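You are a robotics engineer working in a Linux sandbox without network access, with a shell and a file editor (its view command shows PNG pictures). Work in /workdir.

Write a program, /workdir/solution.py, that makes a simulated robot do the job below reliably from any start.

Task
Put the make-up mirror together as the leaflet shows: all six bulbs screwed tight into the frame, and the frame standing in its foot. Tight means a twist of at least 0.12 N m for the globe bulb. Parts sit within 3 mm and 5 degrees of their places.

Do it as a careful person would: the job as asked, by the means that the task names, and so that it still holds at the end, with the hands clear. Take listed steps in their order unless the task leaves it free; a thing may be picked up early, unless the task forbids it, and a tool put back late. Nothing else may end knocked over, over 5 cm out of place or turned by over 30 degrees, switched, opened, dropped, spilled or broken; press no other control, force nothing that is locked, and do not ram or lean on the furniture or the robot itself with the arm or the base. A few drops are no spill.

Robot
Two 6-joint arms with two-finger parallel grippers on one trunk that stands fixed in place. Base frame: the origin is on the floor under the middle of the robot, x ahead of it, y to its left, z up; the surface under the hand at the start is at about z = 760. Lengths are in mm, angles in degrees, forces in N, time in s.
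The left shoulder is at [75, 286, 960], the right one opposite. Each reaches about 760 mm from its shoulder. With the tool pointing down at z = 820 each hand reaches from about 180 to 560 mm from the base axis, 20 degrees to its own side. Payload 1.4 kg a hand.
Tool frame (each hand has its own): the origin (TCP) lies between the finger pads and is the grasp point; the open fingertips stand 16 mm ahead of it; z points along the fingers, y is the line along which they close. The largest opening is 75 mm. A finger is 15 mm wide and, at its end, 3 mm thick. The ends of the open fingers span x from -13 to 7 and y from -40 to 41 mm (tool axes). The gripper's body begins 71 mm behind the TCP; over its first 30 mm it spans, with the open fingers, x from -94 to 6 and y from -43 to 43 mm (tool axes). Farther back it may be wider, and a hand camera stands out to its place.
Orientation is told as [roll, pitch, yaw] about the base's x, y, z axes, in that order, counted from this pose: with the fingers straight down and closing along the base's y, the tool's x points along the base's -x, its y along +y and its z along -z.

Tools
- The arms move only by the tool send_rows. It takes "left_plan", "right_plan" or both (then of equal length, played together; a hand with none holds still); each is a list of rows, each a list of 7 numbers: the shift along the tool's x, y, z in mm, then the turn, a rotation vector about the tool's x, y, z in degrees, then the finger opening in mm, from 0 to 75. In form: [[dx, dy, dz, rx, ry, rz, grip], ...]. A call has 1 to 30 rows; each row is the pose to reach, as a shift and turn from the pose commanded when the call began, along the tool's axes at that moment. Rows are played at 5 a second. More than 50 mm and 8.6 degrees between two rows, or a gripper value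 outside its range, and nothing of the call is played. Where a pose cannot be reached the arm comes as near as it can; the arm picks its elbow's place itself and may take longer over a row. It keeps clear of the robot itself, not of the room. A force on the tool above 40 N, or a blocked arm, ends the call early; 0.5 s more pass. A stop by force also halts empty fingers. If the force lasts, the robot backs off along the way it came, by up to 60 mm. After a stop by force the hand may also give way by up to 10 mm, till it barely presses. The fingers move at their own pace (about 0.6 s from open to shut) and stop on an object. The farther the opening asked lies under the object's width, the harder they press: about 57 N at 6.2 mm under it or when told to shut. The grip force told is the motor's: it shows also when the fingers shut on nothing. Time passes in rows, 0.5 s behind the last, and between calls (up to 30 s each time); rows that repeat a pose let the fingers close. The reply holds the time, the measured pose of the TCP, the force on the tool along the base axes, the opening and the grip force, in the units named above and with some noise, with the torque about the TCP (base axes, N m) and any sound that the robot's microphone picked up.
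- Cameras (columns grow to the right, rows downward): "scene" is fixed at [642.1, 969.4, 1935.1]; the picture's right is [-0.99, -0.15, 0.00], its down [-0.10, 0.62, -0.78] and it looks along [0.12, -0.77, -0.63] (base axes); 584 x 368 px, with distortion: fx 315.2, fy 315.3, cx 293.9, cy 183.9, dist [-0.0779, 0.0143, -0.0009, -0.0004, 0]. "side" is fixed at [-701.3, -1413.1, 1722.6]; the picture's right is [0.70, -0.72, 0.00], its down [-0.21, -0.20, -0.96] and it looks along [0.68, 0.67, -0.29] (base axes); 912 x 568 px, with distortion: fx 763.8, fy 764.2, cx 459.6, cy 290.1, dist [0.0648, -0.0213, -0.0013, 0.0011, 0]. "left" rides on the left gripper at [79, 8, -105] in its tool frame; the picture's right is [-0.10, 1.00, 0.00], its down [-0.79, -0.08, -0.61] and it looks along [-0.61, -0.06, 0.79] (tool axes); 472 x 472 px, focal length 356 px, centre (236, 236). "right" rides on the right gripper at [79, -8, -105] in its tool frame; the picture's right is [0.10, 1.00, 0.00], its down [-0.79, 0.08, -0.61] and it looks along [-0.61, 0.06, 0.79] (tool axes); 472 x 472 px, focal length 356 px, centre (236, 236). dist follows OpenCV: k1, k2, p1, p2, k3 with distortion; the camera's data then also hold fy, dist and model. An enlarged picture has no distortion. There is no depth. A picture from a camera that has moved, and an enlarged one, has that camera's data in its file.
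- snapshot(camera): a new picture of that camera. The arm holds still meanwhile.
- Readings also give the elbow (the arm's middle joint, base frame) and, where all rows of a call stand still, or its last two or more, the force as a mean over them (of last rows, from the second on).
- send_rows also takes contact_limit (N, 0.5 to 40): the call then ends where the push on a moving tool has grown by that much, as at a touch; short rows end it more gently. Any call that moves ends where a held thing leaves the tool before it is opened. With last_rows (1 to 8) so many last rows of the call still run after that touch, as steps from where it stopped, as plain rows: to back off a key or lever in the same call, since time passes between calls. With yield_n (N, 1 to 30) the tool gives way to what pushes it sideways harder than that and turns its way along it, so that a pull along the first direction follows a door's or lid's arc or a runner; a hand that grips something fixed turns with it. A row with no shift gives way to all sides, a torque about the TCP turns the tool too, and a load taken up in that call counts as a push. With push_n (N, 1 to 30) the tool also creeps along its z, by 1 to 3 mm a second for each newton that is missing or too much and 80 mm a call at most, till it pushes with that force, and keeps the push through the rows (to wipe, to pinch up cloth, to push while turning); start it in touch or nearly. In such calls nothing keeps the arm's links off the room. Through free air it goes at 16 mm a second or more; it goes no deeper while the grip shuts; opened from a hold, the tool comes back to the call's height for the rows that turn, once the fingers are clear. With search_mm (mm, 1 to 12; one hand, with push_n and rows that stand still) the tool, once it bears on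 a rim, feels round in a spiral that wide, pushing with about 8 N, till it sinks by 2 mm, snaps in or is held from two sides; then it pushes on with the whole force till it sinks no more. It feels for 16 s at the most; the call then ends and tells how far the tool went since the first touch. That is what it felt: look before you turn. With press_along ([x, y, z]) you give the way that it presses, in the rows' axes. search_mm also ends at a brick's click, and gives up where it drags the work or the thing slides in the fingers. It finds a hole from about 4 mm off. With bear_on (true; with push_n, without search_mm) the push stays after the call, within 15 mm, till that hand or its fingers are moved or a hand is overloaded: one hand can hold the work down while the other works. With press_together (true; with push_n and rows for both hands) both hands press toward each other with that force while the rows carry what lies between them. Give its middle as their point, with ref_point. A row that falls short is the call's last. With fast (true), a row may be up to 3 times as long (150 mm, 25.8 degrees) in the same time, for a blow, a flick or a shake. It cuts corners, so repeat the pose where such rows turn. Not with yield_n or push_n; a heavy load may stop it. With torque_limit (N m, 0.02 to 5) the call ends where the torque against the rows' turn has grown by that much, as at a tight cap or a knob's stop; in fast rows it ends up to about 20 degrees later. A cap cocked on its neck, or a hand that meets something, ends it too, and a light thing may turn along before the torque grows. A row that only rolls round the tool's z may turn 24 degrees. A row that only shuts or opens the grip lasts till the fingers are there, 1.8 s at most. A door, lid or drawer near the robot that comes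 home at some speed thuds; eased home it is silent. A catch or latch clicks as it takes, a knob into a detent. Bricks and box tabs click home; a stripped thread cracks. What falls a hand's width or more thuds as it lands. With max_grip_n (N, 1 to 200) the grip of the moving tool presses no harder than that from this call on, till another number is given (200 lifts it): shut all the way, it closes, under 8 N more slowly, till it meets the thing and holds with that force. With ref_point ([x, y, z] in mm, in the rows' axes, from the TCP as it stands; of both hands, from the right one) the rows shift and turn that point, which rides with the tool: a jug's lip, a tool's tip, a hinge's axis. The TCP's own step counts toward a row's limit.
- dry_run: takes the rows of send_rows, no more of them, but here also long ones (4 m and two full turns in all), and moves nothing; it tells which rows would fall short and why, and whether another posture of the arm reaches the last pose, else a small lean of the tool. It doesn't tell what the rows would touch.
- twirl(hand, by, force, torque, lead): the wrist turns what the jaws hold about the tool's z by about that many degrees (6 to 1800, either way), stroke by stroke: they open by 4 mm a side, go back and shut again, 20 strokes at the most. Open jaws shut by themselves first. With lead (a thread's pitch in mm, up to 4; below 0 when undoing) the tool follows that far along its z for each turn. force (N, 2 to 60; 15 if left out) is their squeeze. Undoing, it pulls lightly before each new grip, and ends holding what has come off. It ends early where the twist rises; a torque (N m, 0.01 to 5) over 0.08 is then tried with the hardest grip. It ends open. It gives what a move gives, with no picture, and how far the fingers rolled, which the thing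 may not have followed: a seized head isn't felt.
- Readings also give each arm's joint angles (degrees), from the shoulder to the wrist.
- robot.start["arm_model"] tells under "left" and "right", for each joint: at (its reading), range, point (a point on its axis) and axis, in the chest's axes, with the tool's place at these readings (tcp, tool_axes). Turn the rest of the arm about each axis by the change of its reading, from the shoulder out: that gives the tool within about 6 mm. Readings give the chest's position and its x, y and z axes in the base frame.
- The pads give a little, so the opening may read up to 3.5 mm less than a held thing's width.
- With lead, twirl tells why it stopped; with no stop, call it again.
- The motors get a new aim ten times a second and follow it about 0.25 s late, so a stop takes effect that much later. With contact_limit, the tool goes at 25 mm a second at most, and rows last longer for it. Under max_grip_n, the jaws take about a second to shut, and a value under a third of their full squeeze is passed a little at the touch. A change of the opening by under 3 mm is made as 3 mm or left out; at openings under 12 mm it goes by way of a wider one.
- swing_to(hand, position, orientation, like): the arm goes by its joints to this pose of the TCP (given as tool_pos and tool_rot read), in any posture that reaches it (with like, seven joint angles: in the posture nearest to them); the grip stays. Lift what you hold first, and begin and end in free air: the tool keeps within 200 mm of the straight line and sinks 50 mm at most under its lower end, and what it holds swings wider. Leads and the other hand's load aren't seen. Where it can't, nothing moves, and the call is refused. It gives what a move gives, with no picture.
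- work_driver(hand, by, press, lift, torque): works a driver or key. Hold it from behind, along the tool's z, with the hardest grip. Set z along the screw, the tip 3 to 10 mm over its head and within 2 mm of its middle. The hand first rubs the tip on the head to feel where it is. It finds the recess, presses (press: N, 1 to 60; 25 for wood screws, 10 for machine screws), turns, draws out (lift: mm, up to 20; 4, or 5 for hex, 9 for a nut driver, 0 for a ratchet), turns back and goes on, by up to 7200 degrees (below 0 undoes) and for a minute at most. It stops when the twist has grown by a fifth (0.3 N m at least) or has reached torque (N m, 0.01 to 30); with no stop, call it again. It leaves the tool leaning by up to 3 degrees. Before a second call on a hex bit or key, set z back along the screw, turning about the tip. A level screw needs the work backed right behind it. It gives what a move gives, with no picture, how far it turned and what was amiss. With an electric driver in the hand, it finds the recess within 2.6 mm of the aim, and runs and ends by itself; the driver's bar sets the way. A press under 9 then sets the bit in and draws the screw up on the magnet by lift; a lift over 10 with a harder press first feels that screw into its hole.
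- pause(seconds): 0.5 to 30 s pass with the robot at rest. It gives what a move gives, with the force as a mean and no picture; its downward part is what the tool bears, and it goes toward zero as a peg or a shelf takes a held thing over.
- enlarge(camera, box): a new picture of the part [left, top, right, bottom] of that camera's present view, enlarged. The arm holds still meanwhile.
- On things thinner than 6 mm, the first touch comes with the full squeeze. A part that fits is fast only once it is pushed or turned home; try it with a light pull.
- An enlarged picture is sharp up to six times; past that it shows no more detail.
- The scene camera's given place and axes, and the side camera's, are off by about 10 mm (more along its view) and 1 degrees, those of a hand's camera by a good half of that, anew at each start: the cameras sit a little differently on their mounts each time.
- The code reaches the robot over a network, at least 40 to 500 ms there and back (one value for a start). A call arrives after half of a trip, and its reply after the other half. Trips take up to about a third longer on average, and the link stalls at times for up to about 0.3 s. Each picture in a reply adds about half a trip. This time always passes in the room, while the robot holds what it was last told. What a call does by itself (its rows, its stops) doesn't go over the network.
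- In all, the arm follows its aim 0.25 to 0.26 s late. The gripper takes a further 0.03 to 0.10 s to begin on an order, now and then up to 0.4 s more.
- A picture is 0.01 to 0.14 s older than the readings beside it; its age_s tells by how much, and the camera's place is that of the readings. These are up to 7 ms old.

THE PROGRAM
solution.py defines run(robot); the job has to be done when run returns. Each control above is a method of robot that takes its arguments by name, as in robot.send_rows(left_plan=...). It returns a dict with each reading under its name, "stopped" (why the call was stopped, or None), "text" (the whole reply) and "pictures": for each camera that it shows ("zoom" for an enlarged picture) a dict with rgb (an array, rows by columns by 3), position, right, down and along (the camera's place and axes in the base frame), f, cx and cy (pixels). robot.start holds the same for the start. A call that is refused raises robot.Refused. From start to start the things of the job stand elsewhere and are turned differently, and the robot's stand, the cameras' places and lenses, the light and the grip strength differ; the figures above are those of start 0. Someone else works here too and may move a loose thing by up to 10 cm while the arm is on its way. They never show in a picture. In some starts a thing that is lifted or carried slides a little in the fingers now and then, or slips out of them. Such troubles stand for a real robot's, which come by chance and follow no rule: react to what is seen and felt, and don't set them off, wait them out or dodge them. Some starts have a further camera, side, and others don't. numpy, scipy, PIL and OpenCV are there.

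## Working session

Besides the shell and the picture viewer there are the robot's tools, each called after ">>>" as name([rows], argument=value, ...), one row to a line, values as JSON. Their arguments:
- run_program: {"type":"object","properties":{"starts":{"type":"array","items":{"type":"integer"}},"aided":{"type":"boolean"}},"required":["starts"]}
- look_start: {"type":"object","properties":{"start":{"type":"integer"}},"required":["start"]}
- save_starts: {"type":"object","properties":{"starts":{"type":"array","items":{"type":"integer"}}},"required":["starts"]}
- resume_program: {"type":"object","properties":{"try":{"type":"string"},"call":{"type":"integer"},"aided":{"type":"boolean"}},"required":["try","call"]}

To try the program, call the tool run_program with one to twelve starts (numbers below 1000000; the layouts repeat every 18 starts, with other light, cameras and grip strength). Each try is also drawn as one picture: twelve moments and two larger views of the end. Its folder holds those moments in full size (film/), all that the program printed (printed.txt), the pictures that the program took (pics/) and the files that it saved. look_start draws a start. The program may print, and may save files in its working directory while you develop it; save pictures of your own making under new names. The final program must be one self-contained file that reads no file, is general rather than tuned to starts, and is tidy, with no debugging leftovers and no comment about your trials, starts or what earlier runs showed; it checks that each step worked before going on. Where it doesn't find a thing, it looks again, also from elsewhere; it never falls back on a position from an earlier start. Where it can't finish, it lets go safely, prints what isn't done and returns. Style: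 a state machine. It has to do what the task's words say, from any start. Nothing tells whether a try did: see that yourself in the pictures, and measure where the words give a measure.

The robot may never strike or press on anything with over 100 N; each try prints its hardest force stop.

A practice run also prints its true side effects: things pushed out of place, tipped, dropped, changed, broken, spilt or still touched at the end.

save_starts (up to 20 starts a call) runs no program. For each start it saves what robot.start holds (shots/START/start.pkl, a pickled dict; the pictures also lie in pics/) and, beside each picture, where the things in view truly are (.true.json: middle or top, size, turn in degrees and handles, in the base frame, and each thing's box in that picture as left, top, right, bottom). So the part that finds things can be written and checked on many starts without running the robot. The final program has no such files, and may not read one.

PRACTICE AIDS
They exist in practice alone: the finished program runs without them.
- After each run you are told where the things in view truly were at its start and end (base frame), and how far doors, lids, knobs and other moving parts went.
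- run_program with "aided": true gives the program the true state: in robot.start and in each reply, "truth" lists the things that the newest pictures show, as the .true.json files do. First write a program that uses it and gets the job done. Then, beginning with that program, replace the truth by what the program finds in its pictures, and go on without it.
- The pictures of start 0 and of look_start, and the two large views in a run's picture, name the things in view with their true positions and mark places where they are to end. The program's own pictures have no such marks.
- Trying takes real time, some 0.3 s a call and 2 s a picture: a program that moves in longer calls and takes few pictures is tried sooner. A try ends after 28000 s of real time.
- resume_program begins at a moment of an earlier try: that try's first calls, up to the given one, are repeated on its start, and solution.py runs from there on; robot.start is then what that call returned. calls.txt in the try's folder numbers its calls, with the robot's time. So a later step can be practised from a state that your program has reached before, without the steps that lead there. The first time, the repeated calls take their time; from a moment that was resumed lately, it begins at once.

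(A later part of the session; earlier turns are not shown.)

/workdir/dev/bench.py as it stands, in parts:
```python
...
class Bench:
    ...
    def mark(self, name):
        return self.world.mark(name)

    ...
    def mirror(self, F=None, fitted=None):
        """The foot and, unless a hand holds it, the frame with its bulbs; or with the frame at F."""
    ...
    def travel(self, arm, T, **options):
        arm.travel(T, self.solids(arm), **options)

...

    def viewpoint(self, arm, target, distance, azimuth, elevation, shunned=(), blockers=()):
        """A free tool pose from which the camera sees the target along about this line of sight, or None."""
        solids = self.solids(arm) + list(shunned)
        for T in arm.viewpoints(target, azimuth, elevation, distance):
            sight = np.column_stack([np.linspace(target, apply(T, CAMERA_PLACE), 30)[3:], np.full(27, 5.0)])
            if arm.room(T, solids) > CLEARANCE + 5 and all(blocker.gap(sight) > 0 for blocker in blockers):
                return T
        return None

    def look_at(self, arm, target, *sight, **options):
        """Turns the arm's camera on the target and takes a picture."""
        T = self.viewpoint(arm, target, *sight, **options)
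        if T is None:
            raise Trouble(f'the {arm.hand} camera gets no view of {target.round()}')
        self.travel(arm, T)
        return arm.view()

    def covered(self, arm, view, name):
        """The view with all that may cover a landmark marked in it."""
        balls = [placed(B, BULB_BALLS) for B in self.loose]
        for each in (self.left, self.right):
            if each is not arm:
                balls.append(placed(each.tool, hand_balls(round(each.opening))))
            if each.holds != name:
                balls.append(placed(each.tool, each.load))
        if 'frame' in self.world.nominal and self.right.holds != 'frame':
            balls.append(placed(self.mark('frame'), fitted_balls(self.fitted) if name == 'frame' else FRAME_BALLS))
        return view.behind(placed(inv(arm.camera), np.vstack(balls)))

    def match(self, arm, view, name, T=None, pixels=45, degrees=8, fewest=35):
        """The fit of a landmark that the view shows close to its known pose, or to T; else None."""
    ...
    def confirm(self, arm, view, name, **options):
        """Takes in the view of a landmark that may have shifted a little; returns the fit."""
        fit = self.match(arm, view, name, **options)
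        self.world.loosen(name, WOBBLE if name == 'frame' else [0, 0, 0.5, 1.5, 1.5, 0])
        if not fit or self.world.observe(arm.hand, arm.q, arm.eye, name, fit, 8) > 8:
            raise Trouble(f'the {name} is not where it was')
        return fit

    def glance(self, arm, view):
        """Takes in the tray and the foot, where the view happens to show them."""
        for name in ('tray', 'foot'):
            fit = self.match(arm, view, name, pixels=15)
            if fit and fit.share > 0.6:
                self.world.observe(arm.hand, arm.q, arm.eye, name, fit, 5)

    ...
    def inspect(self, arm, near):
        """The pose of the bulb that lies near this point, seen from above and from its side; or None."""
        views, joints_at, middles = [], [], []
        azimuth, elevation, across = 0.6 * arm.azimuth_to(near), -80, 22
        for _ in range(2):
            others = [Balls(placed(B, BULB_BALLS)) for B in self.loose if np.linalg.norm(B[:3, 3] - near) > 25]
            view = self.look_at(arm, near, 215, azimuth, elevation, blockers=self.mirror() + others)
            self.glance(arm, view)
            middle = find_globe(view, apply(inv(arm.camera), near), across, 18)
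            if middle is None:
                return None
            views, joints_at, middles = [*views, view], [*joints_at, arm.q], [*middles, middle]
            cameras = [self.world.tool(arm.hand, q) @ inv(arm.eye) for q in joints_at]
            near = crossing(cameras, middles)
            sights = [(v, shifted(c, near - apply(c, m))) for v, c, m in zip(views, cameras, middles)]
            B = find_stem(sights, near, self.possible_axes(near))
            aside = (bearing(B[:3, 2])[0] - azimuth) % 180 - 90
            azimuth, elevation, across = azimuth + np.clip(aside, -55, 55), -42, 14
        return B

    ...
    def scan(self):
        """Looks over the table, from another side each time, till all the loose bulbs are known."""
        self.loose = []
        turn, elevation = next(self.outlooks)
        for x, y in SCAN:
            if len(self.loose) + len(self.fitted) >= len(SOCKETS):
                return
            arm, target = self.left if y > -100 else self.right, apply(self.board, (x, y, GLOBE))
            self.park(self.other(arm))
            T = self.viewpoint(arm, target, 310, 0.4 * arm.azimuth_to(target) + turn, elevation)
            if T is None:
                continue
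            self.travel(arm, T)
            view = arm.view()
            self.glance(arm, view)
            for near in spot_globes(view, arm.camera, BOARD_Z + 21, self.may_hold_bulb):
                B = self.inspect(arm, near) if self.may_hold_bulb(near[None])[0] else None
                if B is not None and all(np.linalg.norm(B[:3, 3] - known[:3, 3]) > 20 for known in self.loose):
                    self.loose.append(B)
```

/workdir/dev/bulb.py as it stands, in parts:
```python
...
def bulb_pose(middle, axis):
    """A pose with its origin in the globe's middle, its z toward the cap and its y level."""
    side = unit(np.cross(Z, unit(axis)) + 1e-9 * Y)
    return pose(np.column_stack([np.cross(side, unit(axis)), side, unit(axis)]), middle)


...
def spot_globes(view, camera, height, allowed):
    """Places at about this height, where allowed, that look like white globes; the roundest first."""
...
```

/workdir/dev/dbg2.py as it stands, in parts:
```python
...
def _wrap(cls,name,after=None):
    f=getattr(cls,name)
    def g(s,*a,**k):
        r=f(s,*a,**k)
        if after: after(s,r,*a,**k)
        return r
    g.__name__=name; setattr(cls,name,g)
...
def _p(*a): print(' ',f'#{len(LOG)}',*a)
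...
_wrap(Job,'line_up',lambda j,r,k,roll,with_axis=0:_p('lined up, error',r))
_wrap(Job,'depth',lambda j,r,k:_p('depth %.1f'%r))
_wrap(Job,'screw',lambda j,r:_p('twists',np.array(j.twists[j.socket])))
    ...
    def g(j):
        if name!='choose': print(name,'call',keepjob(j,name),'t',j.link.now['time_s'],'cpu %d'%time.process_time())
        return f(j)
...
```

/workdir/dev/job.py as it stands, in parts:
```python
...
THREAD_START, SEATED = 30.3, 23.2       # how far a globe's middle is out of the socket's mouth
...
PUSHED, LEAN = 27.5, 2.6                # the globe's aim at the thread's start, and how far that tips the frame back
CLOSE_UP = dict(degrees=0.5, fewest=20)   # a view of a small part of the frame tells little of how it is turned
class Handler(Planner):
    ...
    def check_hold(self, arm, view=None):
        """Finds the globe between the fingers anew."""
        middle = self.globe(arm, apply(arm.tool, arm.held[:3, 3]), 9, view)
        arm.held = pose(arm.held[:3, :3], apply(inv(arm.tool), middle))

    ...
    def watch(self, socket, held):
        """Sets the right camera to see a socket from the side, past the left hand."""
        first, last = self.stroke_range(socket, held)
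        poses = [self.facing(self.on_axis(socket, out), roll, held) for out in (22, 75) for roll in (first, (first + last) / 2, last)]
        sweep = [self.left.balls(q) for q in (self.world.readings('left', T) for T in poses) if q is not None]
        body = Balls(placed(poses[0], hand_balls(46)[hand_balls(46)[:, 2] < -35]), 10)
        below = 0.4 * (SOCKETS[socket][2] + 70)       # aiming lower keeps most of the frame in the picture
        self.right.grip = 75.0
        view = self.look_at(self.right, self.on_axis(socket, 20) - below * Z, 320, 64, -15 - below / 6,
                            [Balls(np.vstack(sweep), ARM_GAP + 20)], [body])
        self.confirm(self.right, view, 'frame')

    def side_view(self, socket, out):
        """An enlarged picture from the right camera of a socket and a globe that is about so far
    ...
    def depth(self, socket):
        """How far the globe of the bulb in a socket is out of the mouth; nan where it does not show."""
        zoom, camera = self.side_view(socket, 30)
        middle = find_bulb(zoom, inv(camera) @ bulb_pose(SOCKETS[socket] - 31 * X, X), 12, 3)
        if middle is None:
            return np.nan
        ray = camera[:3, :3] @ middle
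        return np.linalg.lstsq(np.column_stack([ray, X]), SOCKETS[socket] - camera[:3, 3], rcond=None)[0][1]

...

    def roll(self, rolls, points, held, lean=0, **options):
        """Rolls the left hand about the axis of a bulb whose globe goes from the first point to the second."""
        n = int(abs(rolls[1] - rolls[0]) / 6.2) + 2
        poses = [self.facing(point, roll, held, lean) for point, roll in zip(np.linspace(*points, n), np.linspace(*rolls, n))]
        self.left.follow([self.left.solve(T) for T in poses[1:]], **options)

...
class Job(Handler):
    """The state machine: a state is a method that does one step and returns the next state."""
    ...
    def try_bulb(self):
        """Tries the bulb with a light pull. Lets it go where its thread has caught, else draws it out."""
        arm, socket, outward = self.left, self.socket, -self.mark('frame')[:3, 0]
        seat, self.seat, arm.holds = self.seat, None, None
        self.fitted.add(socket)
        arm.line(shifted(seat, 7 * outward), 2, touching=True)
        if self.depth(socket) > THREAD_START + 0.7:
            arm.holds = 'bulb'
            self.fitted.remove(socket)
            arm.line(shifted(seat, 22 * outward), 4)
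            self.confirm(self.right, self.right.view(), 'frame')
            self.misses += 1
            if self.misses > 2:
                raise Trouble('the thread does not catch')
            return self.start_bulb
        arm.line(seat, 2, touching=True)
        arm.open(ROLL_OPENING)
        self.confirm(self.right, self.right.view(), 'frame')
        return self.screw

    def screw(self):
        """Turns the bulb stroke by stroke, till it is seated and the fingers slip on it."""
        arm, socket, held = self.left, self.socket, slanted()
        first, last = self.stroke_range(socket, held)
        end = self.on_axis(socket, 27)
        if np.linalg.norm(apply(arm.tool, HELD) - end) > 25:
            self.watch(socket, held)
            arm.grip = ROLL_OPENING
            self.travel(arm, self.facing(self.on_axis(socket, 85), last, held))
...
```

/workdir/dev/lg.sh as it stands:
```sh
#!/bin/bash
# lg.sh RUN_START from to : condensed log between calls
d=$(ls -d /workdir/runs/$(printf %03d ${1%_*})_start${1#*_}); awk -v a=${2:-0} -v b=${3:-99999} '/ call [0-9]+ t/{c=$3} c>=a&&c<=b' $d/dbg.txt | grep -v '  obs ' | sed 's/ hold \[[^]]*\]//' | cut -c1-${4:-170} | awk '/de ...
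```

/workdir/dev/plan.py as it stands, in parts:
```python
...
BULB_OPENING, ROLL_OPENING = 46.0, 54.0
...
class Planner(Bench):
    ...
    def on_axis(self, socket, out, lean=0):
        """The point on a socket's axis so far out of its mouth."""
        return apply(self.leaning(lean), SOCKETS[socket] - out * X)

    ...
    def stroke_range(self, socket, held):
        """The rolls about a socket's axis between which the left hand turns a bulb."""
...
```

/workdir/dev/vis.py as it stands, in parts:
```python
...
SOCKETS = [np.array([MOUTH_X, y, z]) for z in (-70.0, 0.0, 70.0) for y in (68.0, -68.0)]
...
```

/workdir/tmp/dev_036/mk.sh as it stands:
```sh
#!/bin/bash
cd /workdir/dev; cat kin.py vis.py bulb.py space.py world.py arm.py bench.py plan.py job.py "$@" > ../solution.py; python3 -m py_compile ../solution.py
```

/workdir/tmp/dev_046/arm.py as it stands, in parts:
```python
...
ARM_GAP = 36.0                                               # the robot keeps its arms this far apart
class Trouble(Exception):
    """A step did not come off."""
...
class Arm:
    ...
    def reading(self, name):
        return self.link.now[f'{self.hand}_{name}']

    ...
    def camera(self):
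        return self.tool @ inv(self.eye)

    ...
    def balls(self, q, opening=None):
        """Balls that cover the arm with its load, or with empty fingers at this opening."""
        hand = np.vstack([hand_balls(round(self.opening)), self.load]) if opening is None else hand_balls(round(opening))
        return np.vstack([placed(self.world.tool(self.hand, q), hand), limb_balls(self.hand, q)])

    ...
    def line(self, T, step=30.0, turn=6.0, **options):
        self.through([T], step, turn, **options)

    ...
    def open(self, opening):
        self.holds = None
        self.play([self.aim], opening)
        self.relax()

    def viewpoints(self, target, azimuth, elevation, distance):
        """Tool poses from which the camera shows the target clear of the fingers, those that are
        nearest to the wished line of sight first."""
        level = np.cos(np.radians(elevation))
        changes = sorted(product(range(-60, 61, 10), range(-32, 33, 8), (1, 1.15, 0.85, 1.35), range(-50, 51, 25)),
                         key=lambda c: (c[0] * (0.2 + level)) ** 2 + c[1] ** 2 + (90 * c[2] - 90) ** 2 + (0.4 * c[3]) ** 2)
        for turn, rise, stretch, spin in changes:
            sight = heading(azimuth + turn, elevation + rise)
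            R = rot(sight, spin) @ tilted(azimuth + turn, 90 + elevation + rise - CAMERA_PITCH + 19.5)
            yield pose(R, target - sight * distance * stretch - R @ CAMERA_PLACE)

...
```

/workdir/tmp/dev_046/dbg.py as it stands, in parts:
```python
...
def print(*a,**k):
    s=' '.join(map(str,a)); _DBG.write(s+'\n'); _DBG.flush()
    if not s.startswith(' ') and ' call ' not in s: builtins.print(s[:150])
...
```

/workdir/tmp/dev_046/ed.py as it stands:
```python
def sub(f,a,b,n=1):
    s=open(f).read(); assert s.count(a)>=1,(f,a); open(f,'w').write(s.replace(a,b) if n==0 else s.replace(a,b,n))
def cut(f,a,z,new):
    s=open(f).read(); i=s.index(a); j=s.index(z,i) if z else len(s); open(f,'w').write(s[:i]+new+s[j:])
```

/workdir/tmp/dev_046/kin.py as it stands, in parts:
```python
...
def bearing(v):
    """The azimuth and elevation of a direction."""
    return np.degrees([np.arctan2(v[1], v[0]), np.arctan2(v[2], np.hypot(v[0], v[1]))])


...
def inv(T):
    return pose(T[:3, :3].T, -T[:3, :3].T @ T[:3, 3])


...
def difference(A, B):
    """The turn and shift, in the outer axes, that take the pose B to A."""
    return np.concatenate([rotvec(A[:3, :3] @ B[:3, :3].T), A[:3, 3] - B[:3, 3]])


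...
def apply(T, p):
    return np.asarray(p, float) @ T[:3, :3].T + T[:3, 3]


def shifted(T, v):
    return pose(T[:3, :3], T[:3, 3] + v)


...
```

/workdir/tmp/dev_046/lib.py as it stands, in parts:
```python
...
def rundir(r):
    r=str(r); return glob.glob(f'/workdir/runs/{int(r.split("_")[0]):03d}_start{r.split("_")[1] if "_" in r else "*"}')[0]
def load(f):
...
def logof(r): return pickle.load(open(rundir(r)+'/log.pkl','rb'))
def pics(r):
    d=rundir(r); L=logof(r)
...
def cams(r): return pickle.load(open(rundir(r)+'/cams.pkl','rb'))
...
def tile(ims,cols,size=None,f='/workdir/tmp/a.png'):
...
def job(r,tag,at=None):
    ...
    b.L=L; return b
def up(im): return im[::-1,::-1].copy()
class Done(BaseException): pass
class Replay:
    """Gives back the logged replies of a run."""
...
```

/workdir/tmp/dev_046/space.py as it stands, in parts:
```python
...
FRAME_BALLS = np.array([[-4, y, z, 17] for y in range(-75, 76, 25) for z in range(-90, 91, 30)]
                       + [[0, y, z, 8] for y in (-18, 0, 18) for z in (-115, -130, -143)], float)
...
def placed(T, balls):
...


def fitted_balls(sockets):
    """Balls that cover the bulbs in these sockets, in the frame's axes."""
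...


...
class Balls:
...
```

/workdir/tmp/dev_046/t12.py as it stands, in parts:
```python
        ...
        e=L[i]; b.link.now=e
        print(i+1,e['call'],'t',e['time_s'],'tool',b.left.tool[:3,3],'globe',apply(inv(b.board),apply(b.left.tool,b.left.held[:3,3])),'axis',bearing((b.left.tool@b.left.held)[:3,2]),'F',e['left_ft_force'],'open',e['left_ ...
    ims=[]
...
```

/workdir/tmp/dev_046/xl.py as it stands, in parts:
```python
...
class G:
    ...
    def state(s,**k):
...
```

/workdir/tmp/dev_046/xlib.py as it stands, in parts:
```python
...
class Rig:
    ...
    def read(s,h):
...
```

```bash
cd /workdir/dev; ./lg.sh 47_25 0 99999 150 | grep -v -e again -e picked -e '^fetch'; python3 - <<'E'
from lib import *
import re
P=pics('47_25'); t=open(rundir('47_25')+'/dbg.txt').read()
ks=[int(m)-420 for m in re.findall(r'try_bulb call (\d+)',t)]; ims=[]
for k in ks:
    i=min(i for i in P if i>k and 'zoom' in P[i][0]); ims.append(up(cv2.imread(P[i][0])))
ims.append(up(cv2.imread(P[i-1][0])))
tile(ims,3,450)
E
```

```text
  #17 watch 3 [65.89 -8.2 ] 351 (-70, 15)
start_bulb call 438 t 898.4 cpu 4
  #22 shift [ 0.03 -1.36  1.31]
  #26 bulb [-48.55   0.53  -1.07] tip [-0.73 -1.3 ] slant 29.9 side -0.0
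  #32 bulb [-37.06   0.81  -0.15] tip [ 0.69 -0.07] slant 29.9 side -0.0
  #32 lined up, error [-1.79 -1.89  0.04]
  #36 bulb [-32.79  -1.78  -1.82] tip [-2.32 -1.27] slant 29.9 side -0.0
  #40 bulb [-29.29   0.15  -0.43] tip [-0.04 -0.13] slant 30.1 side -0.5
try_bulb call 461 t 931.3 cpu 7
28.7 screw call 468 t 939.7 cpu 7
28.7 26.7 24.8 24.1 23.5 22.8 22.4 22.3   #173 twists [0.22 0.18 0.19 0.17 0.11 0.15 0.16 0.21 0.19 0.2  0.34 0.41]
  #190 watch 5 [65.3  -8.68] 344 (-70, 15)
start_bulb call 611 t 1206.4 cpu 18
  #195 shift [ 0.84 -0.53  0.63]
  #199 bulb [-47.74  -0.84  -0.67] tip [-1.88 -0.72] slant 30.4 side -0.3
  #206 bulb [-37.86  -0.25   1.18] tip [-0.14  1.24] slant 30.4 side -0.3
  #206 lined up, error [-0.29 -0.06 -0.14]
  #210 bulb [-29.81  -0.02  -0.54] tip [-0.08 -0.29] slant 30.9 side -1.1
try_bulb call 631 t 1235.9 cpu 21
28.8 screw call 638 t 1244.5 cpu 22
29.0 27.0 25.0 24.4 23.8 23.2   #321 twists [0.21 0.19 0.15 0.15 0.18 0.13 0.15 0.17 0.19 0.38]
  #336 watch 0 [75.82 -7.06] 357 (-35, 45)
start_bulb call 757 t 1470.3 cpu 32
  #341 shift [ 1.41 -1.33  0.65]
  #345 bulb [-46.81  -0.98  -0.33] tip [-2.83 -0.84] slant 25.6 side -2.1
  #349 bulb [-37.64   2.5    0.36] tip [2.52 0.33] slant 25.6 side -2.1
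  #354 bulb [-38.89   0.46  -0.69] tip [ 0.63 -0.58] slant 25.6 side -2.1
  #354 lined up, error [-1.27 -1.81  0.06]
  #358 bulb [-30.54  -1.32  -1.01] tip [-0.47 -0.28] slant 27.3 side -1.4
  #362 bulb [-29.51  -0.26  -0.27] tip [-0.16  0.16] slant 27.3 side -0.8
try_bulb call 783 t 1504.3 cpu 35
28.6 screw call 790 t 1512.8 cpu 36
28.6 26.9 25.2 24.6 24.0 23.4 22.8 22.3   #495 twists [0.17 0.12 0.14 0.1  0.14 0.16 0.13 0.13 0.07 0.11 0.23 0.43]
  #510 watch 2 [75.12  0.12] 359 (-45, 40)
start_bulb call 931 t 1772.4 cpu 46
  #515 shift [ 0.43 -1.59 -0.43]
  #519 bulb [-47.3   -0.37   0.47] tip [-1.27  0.51] slant 26.7 side -1.1
  #524 bulb [-39.     0.12   0.58] tip [0.22 0.6 ] slant 26.7 side -1.1
  #524 lined up, error [-1.39  0.24 -1.01]
  #528 bulb [-29.61  -0.56  -0.2 ] tip [-0.16  0.04] slant 27.1 side -0.6
try_bulb call 949 t 1798.1 cpu 48
28.6 screw call 956 t 1806.9 cpu 49
28.6 26.7 24.8 24.1 23.4 22.8 22.1 22.3   #663 twists [0.2  0.06 0.19 0.04 0.18 0.09 0.12 0.15 0.05 0.23 0.31 0.36]
  #680 watch 4 [75.34 -8.03] 347 (-65, 20)
start_bulb call 1101 t 2074.6 cpu 59
  #685 shift [-0.19 -1.37  0.94]
  #689 bulb [-47.21   0.06   0.29] tip [-1.26 -0.05] slant 25.8 side -0.2
  #696 bulb [-37.58   0.1    0.67] tip [-0.08  0.71] slant 25.8 side -0.2
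  #696 lined up, error [-2.93 -1.19 -0.17]
  #700 bulb [-29.61  -0.61  -0.42] tip [-0.36 -0.03] slant 27.0 side 0.1
try_bulb call 1121 t 2104.0 cpu 61
28.7 screw call 1128 t 2112.7 cpu 62
28.8 26.8 24.8 24.2 23.4 23.1 22.5 22.5   #834 twists [0.14 0.13 0.11 0.19 0.18 0.12 0.1  0.15 0.18 0.31 0.35 0.32]
check call 1254 t 2337.6 cpu 67
  #837 standing [ 0.08 -2.35  0.59 -6.91  0.48  1.21]
The mirror stands in its foot, with all six bulbs tight.
```

View /workdir/tmp/a.png

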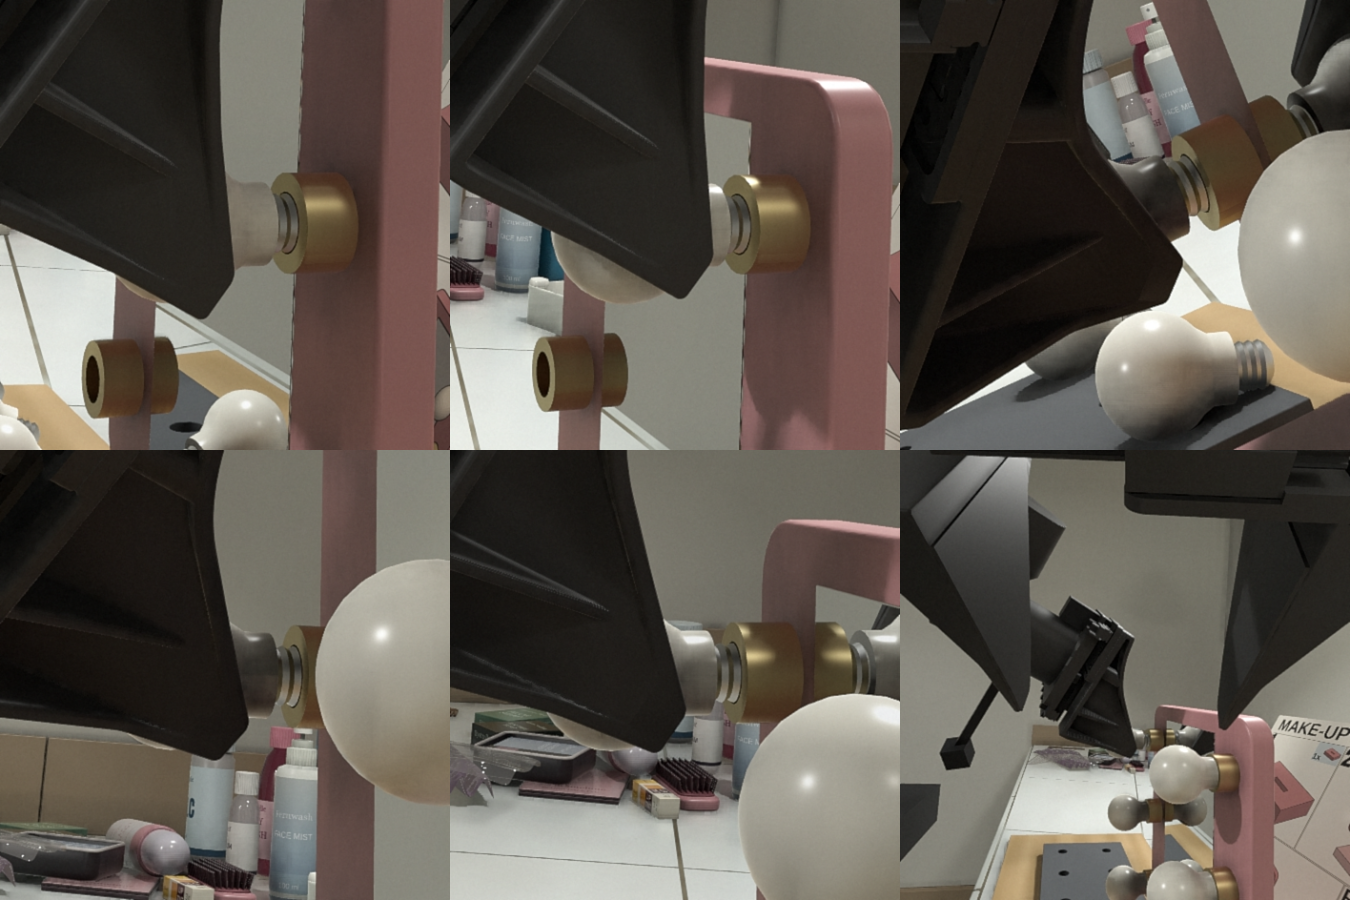

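```bash
cd /workdir/dev; cat > /tmp/e3.py <<'E'
from ed import *
sub('arm.py','''    def viewpoints(self, target, azimuth, elevation, distance):
        """Tool poses from which the camera shows the target clear of the fingers, those that are
        nearest to the wished line of sight first."""''','''    def viewpoints(self, target, azimuth, elevation, distance, aside):
        """Tool poses from which the camera shows the target so many degrees aside of the fingers,
        those that are nearest to the wished line of sight first."""''')
sub('arm.py','CAMERA_PITCH + 19.5)','CAMERA_PITCH + aside)')
sub('bench.py','shunned=(), blockers=()):\n        """A free','shunned=(), blockers=(), aside=19.5):\n        """A free')
sub('bench.py','arm.viewpoints(target, azimuth, elevation, distance)','arm.viewpoints(target, azimuth, elevation, distance, aside)')
cut('job.py',"        below = 0.4","        self.confirm(self.right, view, 'frame')",'''        bulbs = [Balls(placed(self.mark('frame'), fitted_balls([k])), 6) for k in self.fitted - {socket}]
        aside = 15 - SOCKETS[socket][2] / 14       # keeps most of the frame in the picture
        self.right.grip = 75.0
        view = self.look_at(self.right, self.on_axis(socket, 14), 330, 64, -15, aside=aside,
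                            shunned=[Balls(np.vstack(sweep), ARM_GAP + 20)], blockers=[body, *bulbs])
''')
E
python3 - <<'E'
exec(open('/tmp/e3.py').read())
E
cat > t34.py <<'E'
from lib import *
import re
for r in sys.argv[1:]:
    out=[]
    for l in open(rundir(r)+'/dbg.txt'):
        m=re.match(r'start_bulb call (\d+)',l)
        if m:
            j=job(r,m[1],int(m[1])); k=j.socket
            def tr(arm,T): 
                c=T@inv(arm.eye); d=j.on_axis(k,14)-c[:3,3]; out.append('%d:%d/%d/%d'%(k,*bearing(d),np.linalg.norm(d))); raise Done()
            j.travel=tr; j.link.now['right_opening']=75
            try: j.watch(k,j.left.held)
            except Done: out[-1]+=' '+str(j.stroke_range(k,j.left.held)).replace(' ','')
            except Trouble as e: out.append(f'{k}:FAIL')
    print(r,*out)
E
python3 t34.py 46_20 46_23 46_24 46_25 46_36 46_37
```

```text
46_20 1:64/-15/372 (-70,15) 3:64/-15/371 (-70,15) 5:64/-15/371 (-70,15)
46_23 1:66/-15/329 (-85,-5) 3:66/-15/329 (-85,-5) 5:66/-16/329 (-85,-15) 5:66/-16/329 (-85,-15) 0:66/-15/379 (-70,15) 2:66/-15/378 (-70,15) 4:66/-15/378 (-70,15)
46_24 1:64/-14/388 (-70,15)
46_25 1:65/-15/368 (-70,15) 3:65/-15/368 (-70,15) 3:65/-15/368 (-70,15) 5:65/-15/368 (-70,15) 0:75/-15/368 (-30,45) 2:75/-15/368 (-45,40) 4:65/-15/368 (-65,20)
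46_36 1:65/-14/380 (-70,15) 3:65/-23/380 (-70,15) 5:65/-15/380 (-70,15) 0:65/-14/380 (-55,30) 0:65/-6/380 (-60,25) 0:65/-6/380 (-60,25) 2:65/-14/380 (-70,15) 4:65/-14/380 (-70,15)
46_37 1:64/-15/386 (-70,15) 3:64/-15/385 (-70,15) 5:64/-15/385 (-70,15) 0:64/-7/386 (-60,25) 2:64/-15/385 (-70,15) 4:64/-15/385 (-70,15)
```

```bash
cd /workdir/dev; cat > p.py <<'E'

def PATCH(j):
    f=j.start_bulb; g=globals()
    def start_bulb():
        if j.misses==0:
            keep_=g['PUSHED'],g['LEAN'],g['THREAD_START']; g.update(PUSHED=32,LEAN=0,THREAD_START=36)
            try: r=f()
            finally: g['PUSHED'],g['LEAN'],g['THREAD_START']=keep_
            j.seat=shifted(j.seat,4.5*j.mark('frame')[:3,0]); return r
        if j.socket==5 and j.misses==1:
            def roll(*a,**k): del j.roll; raise Trouble('test')
            j.roll=roll
        return f()
    j.start_bulb=start_bulb
E
./mk.sh dbg.py st.py p.py dbg2.py
```

```text
(no output)
```

>>> resume_program(try="046_start25", call=420)

```text
start 25: the program ran to its end; ended at 2503 s after 781 calls; force stops 0; side effects: none; picture: runs/048_start25/film.png
truly, at the start (base frame, mm): pink mirror frame middle [415.0, -208.0, 818.0], turned 180.0 degrees; globe bulb middle [323.0, 241.0, 783.0], turned -63.0 degrees; globe bulb middle [310.0, 90.0, 783.0], turned -162.0 degrees; globe bulb middle [311.0, 336.0, 786.0], turned 112.0 degrees; globe bulb middle [495.0, 402.0, 786.0], turned -141.0 degrees; globe bulb middle [385.0, 403.0, 786.0], turned 118.0 degrees; globe bulb middle [384.0, 2.0, 786.0], turned -60.0 degrees; mirror kit board middle [415.0, 30.0, 782.0], turned -90.0 degrees; pink mirror foot middle [475.0, 30.0, 785.0], turned -90.0 degrees; mirror kit leaflet middle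 [643.0, 30.0, 893.0], turned -90.0 degrees
truly, at the end (base frame, mm): pink mirror frame middle [465.0, 29.0, 904.0], turned -90.0 degrees; globe bulb middle [439.0, -39.0, 856.0], turned -90.0 degrees; globe bulb middle [456.0, 190.0, 800.0], turned -44.0 degrees; globe bulb middle [457.0, 254.0, 800.0], turned 67.0 degrees; globe bulb middle [436.0, -39.0, 926.0], turned -89.0 degrees; globe bulb middle [458.0, 318.0, 800.0], turned -97.0 degrees; mirror kit board middle [415.0, 30.0, 782.0], turned -90.0 degrees; pink mirror foot middle [475.0, 29.0, 785.0], turned -90.0 degrees; mirror kit leaflet middle [643.0, 30.0, 893.0], turned -90.0 degrees
screw: the fingers missed the globe
survey: the left camera gets no view of [478. -83. 790.]
survey: the right camera gets no view of [509. -13. 790.]
survey: the right camera gets no view of [502.  42. 790.]
survey: the left camera gets no view of [506. -75. 790.]
survey: the left camera gets no view of [488. -61. 790.]
survey: the left camera gets no view of [ 544. -102.  790.]
survey: the right camera gets no view of [502.  40. 790.]
survey: the left camera gets no view of [507. -74. 790.]
Not done: 4 bulbs are not screwed tight, and the mirror is unchecked.
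```

```bash
cd /workdir/dev; ./lg.sh 48_25 0 99999 130 | grep -v -e again -e picked -e '^fetch' -e shift -e lined -e 'bulb \[-[34][789]'
```

```text
  #17 watch 3 [ 66.44 -16.  ] 365 (-70, 15)
start_bulb call 438 t 898.6 cpu 4
  #42 bulb [-34.56  -2.17   3.79] tip [-2.28  3.92] slant 31.3 side -0.9
try_bulb call 463 t 931.7 cpu 7
34.7 start_bulb call 468 t 937.0 cpu 7
  #72 bulb [-28.95   0.46  -0.25] tip [-0.01 -0.07] slant 31.2 side -1.2
try_bulb call 493 t 971.6 cpu 10
28.6 screw call 500 t 979.9 cpu 11
28.9 26.9 24.8 24.3 23.6 23.0 22.5 22.4   #205 twists [0.19 0.21 0.17 0.21 0.06 0.2  0.19 0.18 0.16 0.29 0.4  0.44]
  #220 watch 5 [ 65.84 -15.82] 366 (-70, 15)
start_bulb call 641 t 1241.2 cpu 20
  #246 bulb [-33.83  -0.36  -0.04] tip [-0.46 -0.2 ] slant 33.7 side 0.2
try_bulb call 667 t 1275.9 cpu 23
30.7   # 252 send_rows  heard: thud
  # 253 swing_to  heard: thud
screw call 674 t 1284.4 cpu 23
nan screw: the fingers missed the globe
recover call 684 t 1301.4 cpu 24
survey call 689 t 1308.3 cpu 24
  #277 standing [-0.02 -2.37  0.32 -7.33  1.16  1.4 ]
survey: the left camera gets no view of [478. -83. 790.]
recover call 742 t 1442.3 cpu 46
survey call 746 t 1447.3 cpu 46
  #333 standing [-0.2  -2.35  0.22 -6.76  0.61  0.93]
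survey: the right camera gets no view of [509. -13. 790.]
recover call 829 t 1647.8 cpu 75
survey call 833 t 1653.2 cpu 75
  #420 standing [-0.13 -2.33  0.22 -7.11  0.96  1.22]
survey: the right camera gets no view of [502.  42. 790.]
recover call 907 t 1827.7 cpu 104
survey call 911 t 1833.6 cpu 104
  #498 standing [-0.18 -2.25  0.38 -6.99  1.21  1.36]
survey: the left camera gets no view of [506. -75. 790.]
recover call 956 t 1943.0 cpu 123
survey call 960 t 1948.3 cpu 123
  #547 standing [-0.29 -2.22  0.19 -6.82  1.2   1.26]
survey: the left camera gets no view of [488. -61. 790.]
recover call 1010 t 2074.0 cpu 146
survey call 1014 t 2079.3 cpu 146
  #601 standing [-0.28 -2.21  0.14 -6.88  1.13  1.1 ]
survey: the left camera gets no view of [ 544. -102.  790.]
recover call 1065 t 2200.4 cpu 169
survey call 1069 t 2205.5 cpu 169
  #656 standing [-0.33 -2.23 -0.04 -7.24  1.39  1.35]
survey: the right camera gets no view of [502.  40. 790.]
recover call 1143 t 2384.7 cpu 198
survey call 1147 t 2389.7 cpu 198
  #734 standing [-0.23 -2.19  0.2  -6.55  1.12  1.35]
survey: the left camera gets no view of [507. -74. 790.]
give_up call 1193 t 2494.2 cpu 213
Not done: 4 bulbs are not screwed tight, and the mirror is unchecked.
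```

```bash
cd /workdir/dev; python3 - <<'E'
from lib import *
P=pics('48_25'); ims=[]
for i in(42,47,246,250,251,258): 
    i=min(k for k in P if k>=i); im=up(cv2.imread(P[i][0])); cv2.putText(im,f'#{i}',(3,20),0,0.7,(0,255,255),2); ims.append(im)
tile(ims,3,472)
L=logof('48_25')
for i in range(243,254): print(i+1,L[i]['call'],L[i]['left_tool_pos'],L[i]['left_ft_force'])
E
```

```text
244 snapshot [423.6, -34.9, 984.2] [-3.7, 0.9, -0.5]
245 snapshot [423.6, -34.9, 984.2] [-3.7, 0.9, -0.5]
246 enlarge [423.6, -34.9, 984.2] [-3.7, 0.9, -0.5]
247 send_rows [420.1, -30.0, 998.9] [-2.7, 6.6, -2.6]
248 send_rows [417.5, -30.3, 998.3] [2.8, -2.1, 0.5]
249 snapshot [417.5, -30.3, 998.3] [2.8, -2.1, 0.5]
250 enlarge [417.5, -30.3, 998.3] [2.8, -2.1, 0.5]
251 send_rows [423.3, -29.3, 999.4] [-3.1, 4.5, -1.9]
252 send_rows [422.5, -30.0, 999.7] [0.3, 0.2, 0.3]
253 swing_to [422.5, -30.0, 999.7] [0.7, 0.2, 0.4]
254 snapshot [422.5, -30.0, 999.7] [0.7, 0.2, 0.4]
```

View /workdir/tmp/a.png

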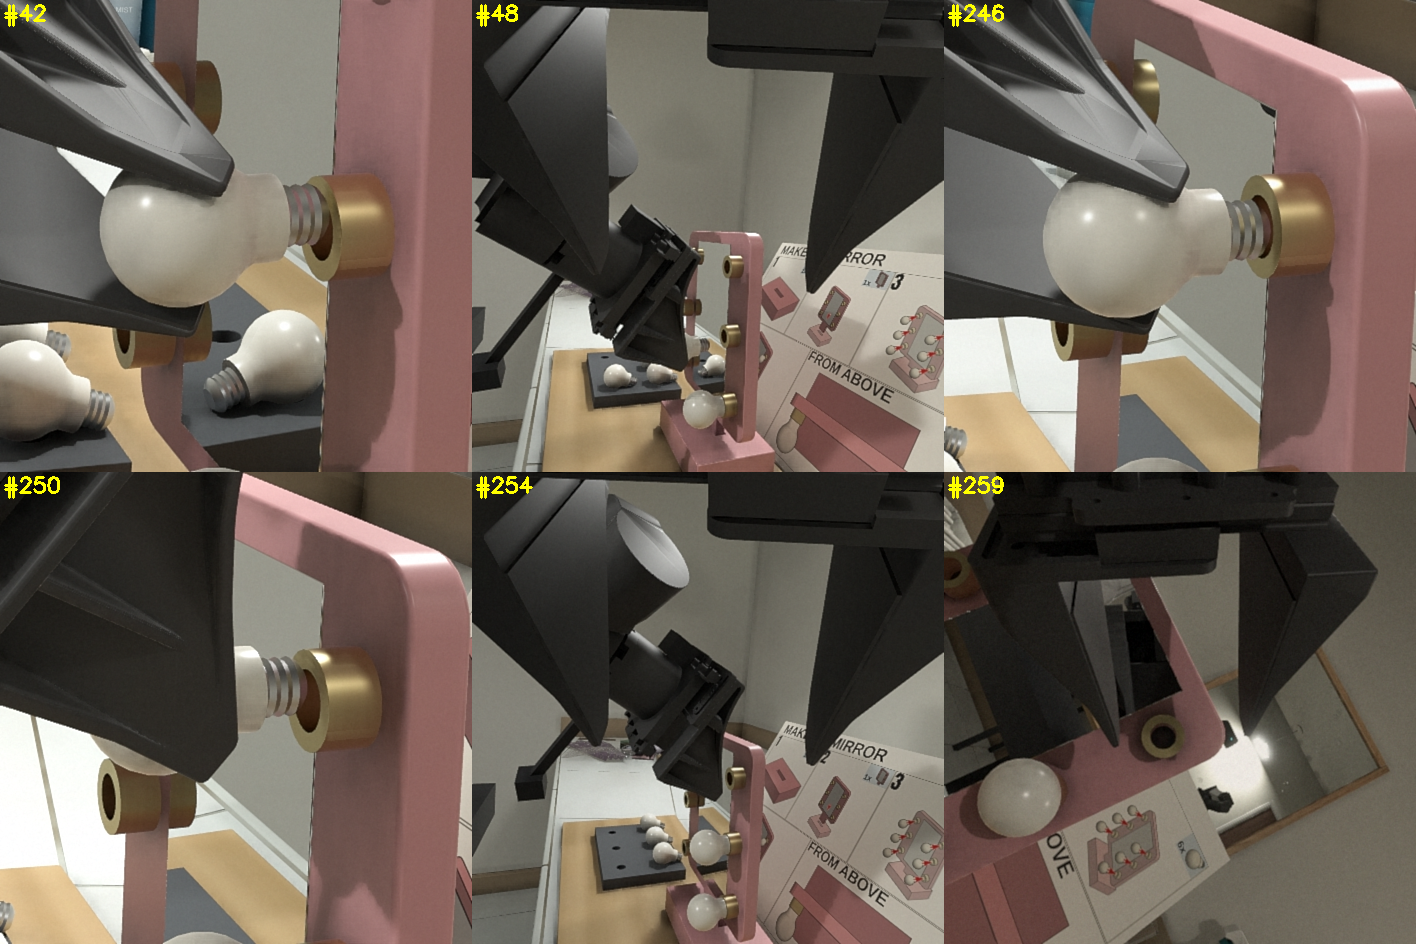

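```bash
cd /workdir/dev; cat >> lib.py <<'E'
def replay(r,at,stop=None,base=0):
    d=pickle.load(open(rundir(r)+f'/state_{at}.pkl','rb')); b=Job(Replay(r,at-base,stop and stop-base))
    for k,o in(('bench',b),('world',b.world),('left',b.left),('right',b.right)): vars(o).update(d[k])
    b.arm=b.arm and getattr(b,b.arm); b.state=getattr(b,d['state']); return b
def states(r,name):
    import re
    return [int(m) for m in re.findall(r'^'+name+r' call (\d+)',open(rundir(r)+'/dbg.txt').read(),re.M)]
E
cat > t35.py <<'E'
from lib import *
for r in('47_25','48_25'):
  for at in states(r,'try_bulb'):
    j=replay(r,at,base=420); seat=j.seat; out=-j.mark('frame')[:3,0]; k=j.socket; j.fitted.add(k); j.left.holds=None
    t0=j.left.tool
    j.left.line(shifted(seat,7*out),2,touching=True)
    zoom,cam=j.side_view(k,30); F=j.right.camera@inv(cam)
    dh=out@(apply(j.left.tool,j.left.held[:3,3])-apply(seat,j.left.held[:3,3])); df=out@(apply(F,SOCKETS[k])-j.on_axis(k,0))
    print(r,at,k,'hand %.1f frame %.1f diff %.1f'%(dh,df,dh-df),difference(F,j.mark('frame')),j.left.reading('ft_force'))
E
python3 t35.py
```

```text
47_25 461 3 hand 2.6 frame 0.8 diff 1.8 [-0.33 -0.42  0.09 -0.93  0.15  0.24] [4.3, -5.6, -1.6]
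47_25 631 5 hand 4.5 frame -0.5 diff 5.1 [ 0.54 -0.63  0.21  1.21  3.2  -2.34] [4.3, -5.6, 1.4]
47_25 783 0 hand 2.7 frame -0.9 diff 3.6 [ 0.35  0.14  0.24  1.3  -2.21  0.63] [4.2, -0.2, 0.2]
47_25 949 2 hand 3.6 frame 0.2 diff 3.4 [ 0.05 -0.21  0.31  0.19  0.11  0.38] [5.1, -3.9, -0.4]
47_25 1121 4 hand 4.0 frame 2.4 diff 1.6 [-0.07 -0.63  0.48 -1.06  1.67  0.24] [5.9, -5.3, 0.3]
48_25 463 3 hand 6.3 frame -1.0 diff 7.2 [-0.03  0.35  0.01  0.99 -0.07 -0.73] [2.3, -2.3, 1.0]
48_25 493 3 hand 2.9 frame -0.1 diff 3.0 [-0.22 -0.    0.14 -0.05  0.28 -0.55] [4.7, -4.6, -1.1]
48_25 667 5 hand 8.8 frame -0.8 diff 9.6 [ 0.12  0.07  0.05  0.68  0.5  -0.39] [2.8, -2.1, 0.5]
```

```bash
cd /workdir/dev; cat > t36.py <<'E'
from lib import *
import lib
_c=crossing; R=[]
def cr(cams,mids):
    s=_c(cams,mids); R.append([*(apply(cams[0],mids[0])-s),*(apply(cams[0],apply(j.left.eye,H[0]))-s)]); return s
lib.crossing=cr
for r,base in(('47_25',420),('48_25',420)):
  for at in states(r,'start_bulb'):
    j=replay(r,at,base=base); n=len(R); H=[j.left.held[:3,3]]
    f=j.see_bulb
    def sb(*a,**k):
        H[0]=j.left.held[:3,3].copy(); return f(*a,**k)
    j.see_bulb=sb
    try: j.state()
    except (Trouble,Done): pass
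    print(r,j.socket,np.array(R[n:])[:,0].round(1),np.array(R[n:])[:,3].round(1))
E
python3 t36.py 2>&1 | grep -v differs
```

```text
47_25 3 [-1.2 -0.8 -0.7 -0.9] [-1.   0.3  0.  -0.1]
47_25 5 [-1.1 -1.5 -2.5] [-0.9  0.2 -0.6]
47_25 0 [-1.6 -1.  -0.9 -1.7 -1.4] [-1.4  0.1  0.3 -0.6  0.2]
47_25 2 [-0.7 -0.1  0.1] [-0.7  1.2 -0.6]
47_25 4 [-0.6  1.3  0.4] [-0.4  2.  -1.1]
48_25 3 [-1.2 -0.9 -0.9 -1.4] [-0.9  0.3 -0.  -0.3]
48_25 3 [-1.2 -1.1 -0.9 -1.4] [-1.2  0.3  0.1 -0.5]
48_25 5 [-1.5 -1.9 -1.3 -1.7] [-0.2  0.6 -0.8  0.1]
```

```bash
cd /workdir/dev; cat > /tmp/e4.py <<'E'
from ed import *
f='job.py'
cut(f,'        arm.line(shifted(seat, 7 * outward)','    def screw(self)','''        for pull in (10, 22):
            arm.line(shifted(seat, pull * outward), 2, touching=True)
            if self.stays_in(socket):
                arm.line(seat, 2, touching=True)
                arm.open(ROLL_OPENING)
                self.confirm(self.right, self.right.view(), 'frame')
                return self.screw
        arm.holds = 'bulb'
        self.fitted.remove(socket)
        self.confirm(self.right, self.right.view(), 'frame')
        self.misses += 1
        if self.misses > 2:
            raise Trouble('the thread does not catch')
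        return self.start_bulb

''')
sub(f,'''    def roll(self, rolls''','''    def stays_in(self, socket):
        """Whether the left camera sees the held bulb still in the socket."""
        arm, view = self.left, self.left.view()
        self.check_hold(arm, view)
        fit = self.match(self.right, self.right.view(), 'frame')
        fit = fit and self.match(arm, view, 'frame', self.right.camera @ fit.C, 24, **CLOSE_UP)
        if not fit:
            raise Trouble('the frame is not to be seen behind the bulb')
        return (SOCKETS[socket] - apply(inv(fit.C) @ arm.eye, arm.held[:3, 3]))[0] < THREAD_START + 2.3

    def roll(self, rolls''')
sub(f,"bulb_pose(SOCKETS[socket] - 31 * X, X), 12, 3)","bulb_pose(SOCKETS[socket] - 26 * X, X), 7, 3)")
sub(f,"self.side_view(socket, 30)","self.side_view(socket, 26)")
sub('bench.py','''            view = self.look_at(arm, near, 215, azimuth, elevation, blockers=self.mirror() + others)
            self.glance(arm, view)
''','''            T = self.viewpoint(arm, near, 215, azimuth, elevation, blockers=self.mirror() + others)
            if T is None:
                return None
            self.travel(arm, T)
            view = arm.view()
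            self.glance(arm, view)
''')
sub('bench.py','''            balls.append(placed(self.mark('frame'), fitted_balls(self.fitted) if name == 'frame' else FRAME_BALLS))
''','''            balls.append(placed(self.mark('frame'), fitted_balls(self.fitted)))
            if name != 'frame':
                balls.append(placed(self.mark('frame'), FRAME_BALLS))
''')
sub('bench.py',"spot_globes(view, arm.camera,","spot_globes(self.covered(arm, view, 'tray'), arm.camera,")
sub('dbg2.py',"_wrap(Job,'depth'","""def _stays(f):
    def g(j,k):
        m=j.match; fits=[]
        j.match=lambda *a,**kw:(fits.append(m(*a,**kw)),fits[-1])[1]
        try: r=f(j,k)
        finally: del j.match
        _p('stays',r,SOCKETS[k]-apply(inv(fits[1].C)@j.left.eye,j.left.held[:3,3]),'frame came',(j.on_axis(k,0)-apply(j.right.camera@fits[0].C,SOCKETS[k]))[0].round(1)); return r
    return g
Job.stays_in=_stays(Job.stays_in)
_wrap(Job,'depth'""")
E
python3 - <<'E'
exec(open('/tmp/e4.py').read())
E
./mk.sh dbg.py st.py p.py dbg2.py
```

```text
(no output)
```

>>> resume_program(try="046_start25", call=420)

```text
start 25: the program ran to its end; ended at 2628 s after 1009 calls; force stops 0; side effects: none; picture: runs/049_start25/film.png
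truly, at the start (base frame, mm): pink mirror frame middle [415.0, -208.0, 818.0], turned 180.0 degrees; globe bulb middle [323.0, 241.0, 783.0], turned -63.0 degrees; globe bulb middle [310.0, 90.0, 783.0], turned -162.0 degrees; globe bulb middle [311.0, 336.0, 786.0], turned 112.0 degrees; globe bulb middle [495.0, 402.0, 786.0], turned -141.0 degrees; globe bulb middle [385.0, 403.0, 786.0], turned 118.0 degrees; globe bulb middle [384.0, 2.0, 786.0], turned -60.0 degrees; mirror kit board middle [415.0, 30.0, 782.0], turned -90.0 degrees; pink mirror foot middle [475.0, 30.0, 785.0], turned -90.0 degrees; mirror kit leaflet middle [643.0, 30.0, 893.0], turned -90.0 degrees
truly, at the end (base frame, mm): pink mirror frame middle [464.0, 30.0, 904.0], turned -88.0 degrees; globe bulb middle [440.0, -39.0, 856.0], turned -89.0 degrees; globe bulb middle [436.0, 97.0, 856.0], turned 84.0 degrees; globe bulb middle [434.0, 97.0, 926.0], turned -89.0 degrees; globe bulb middle [437.0, -39.0, 926.0], turned -88.0 degrees; globe bulb middle [435.0, -39.0, 996.0], turned -89.0 degrees; globe bulb middle [431.0, 97.0, 996.0], turned 84.0 degrees; mirror kit board middle [415.0, 30.0, 782.0], turned -90.0 degrees
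start_bulb: the bulb is not to be seen before its socket
The mirror stands in its foot, with all six bulbs tight.
```

```bash
cd /workdir/dev; ./lg.sh 49_25 0 99999 130 | grep -v -e again -e picked -e '^fetch' -e shift -e lined -e 'bulb \[-[34][789]' -e '^start_b' -e '^try_b'
```

```text
  #17 watch 3 [ 66.72 -16.11] 365 (-70, 15)
  #34 bulb [-31.31   0.52   0.45] tip [0.24 0.34] slant 32.1 side 0.3
  #38 stays True [25.59  0.34  0.57] frame came 0.2
screw call 462 t 928.9 cpu 6
28.8 26.8 24.9 24.2 23.5 22.9 22.4 22.4   #166 twists [0.16 0.18 0.2  0.13 0.14 0.19 0.21 0.23 0.22 0.34 0.34 0.34]
  #183 watch 5 [ 65.82 -15.64] 365 (-70, 15)
recover call 612 t 1198.5 cpu 13
  #210 put (-35,165,33 -10/-16) tilt 42
survey call 630 t 1236.6 cpu 16
  #217 standing [-0.05 -2.3   0.27 -6.88  0.81  1.02]
  #241 scan (36,229,33 -10/-15) (-51,169,35 -10/-19) (37,296,32 -11/-16) (33,165,32 -4/-16)
  #257 watch 5 [ 66.35 -15.92] 366 (-70, 15)
  #274 bulb [-32.85   1.16   1.23] tip [1.3  1.35] slant 30.3 side -0.4
  #278 stays True [26.84  0.3   0.73] frame came 0.6
screw call 702 t 1373.2 cpu 30
29.1 26.9 25.2 23.2 22.7 22.8   #405 twists [0.18 0.18 0.21 0.16 0.18 0.16 0.19 0.15 0.15 0.35 0.39 0.46]
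  #422 watch 0 [76.66 -8.26] 369 (-35, 45)
  #431 bulb [-46.05  -0.87  -0.27] tip [-2.66 -0.33] slant 25.9 side -2.3
  #440 bulb [-33.18  -0.43   2.39] tip [-0.33  2.81] slant 25.9 side -2.3
  #444 stays True [27.49 -0.38  0.67] frame came 1.0
screw call 868 t 1669.3 cpu 38
29.0 27.4 25.8 24.1 23.7 23.1 22.6 22.4 22.4   #603 twists [0.12 0.08 0.17 0.11 0.06 0.18 0.23 0.18 0.23 0.1  0.11 0.08 0.28 0.24 0.38]
  #619 watch 2 [ 75.84 -15.46] 368 (-45, 40)
  #628 bulb [-46.96  -0.94  -0.03] tip [-3.01  0.36] slant 25.8 side -2.6
  #636 bulb [-34.93  -0.68  -1.2 ] tip [-0.66 -1.13] slant 25.8 side -2.6
  #640 stays False [39.53  0.14  1.62] frame came -1.0
  #643 stays False [51.69  0.92  2.25] frame came -1.1
  #663 bulb [-29.45  -0.25  -0.36] tip [-0.43 -0.03] slant 26.8 side -2.0
  #667 stays True [30.63 -0.73  0.01] frame came 2.7
screw call 1091 t 2041.8 cpu 51
28.7 26.8 24.8 24.2 23.5 22.8 22.3 22.3   #798 twists [0.09 0.14 0.14 0.14 0.2  0.1  0.17 0.07 0.13 0.29 0.34 0.37]
  #815 watch 4 [66.07 -7.75] 367 (-65, 20)
  #835 bulb [-33.77  -1.17  -1.35] tip [-1.13 -1.3 ] slant 26.0 side 0.4
  #839 stays False [36.8  -0.32 -1.45] frame came -0.2
  #842 stays False [48.52 -0.23 -4.27] frame came -0.3
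  #860 bulb [-29.53  -0.86  -0.3 ] tip [-0.23 -0.08] slant 27.0 side 0.6
  #864 stays True [27.7   0.13  0.34] frame came 2.8
screw call 1288 t 2377.3 cpu 63
28.7 26.6 24.7 24.0 23.4 22.7 22.4 22.3   #995 twists [0.16 0.13 0.16 0.18 0.08 0.14 0.16 0.11 0.13 0.33 0.34 0.42]
check call 1415 t 2602.7 cpu 67
  #998 standing [ 0.08 -2.27  0.79 -6.81  0.21  0.7 ]
The mirror stands in its foot, with all six bulbs tight.
```

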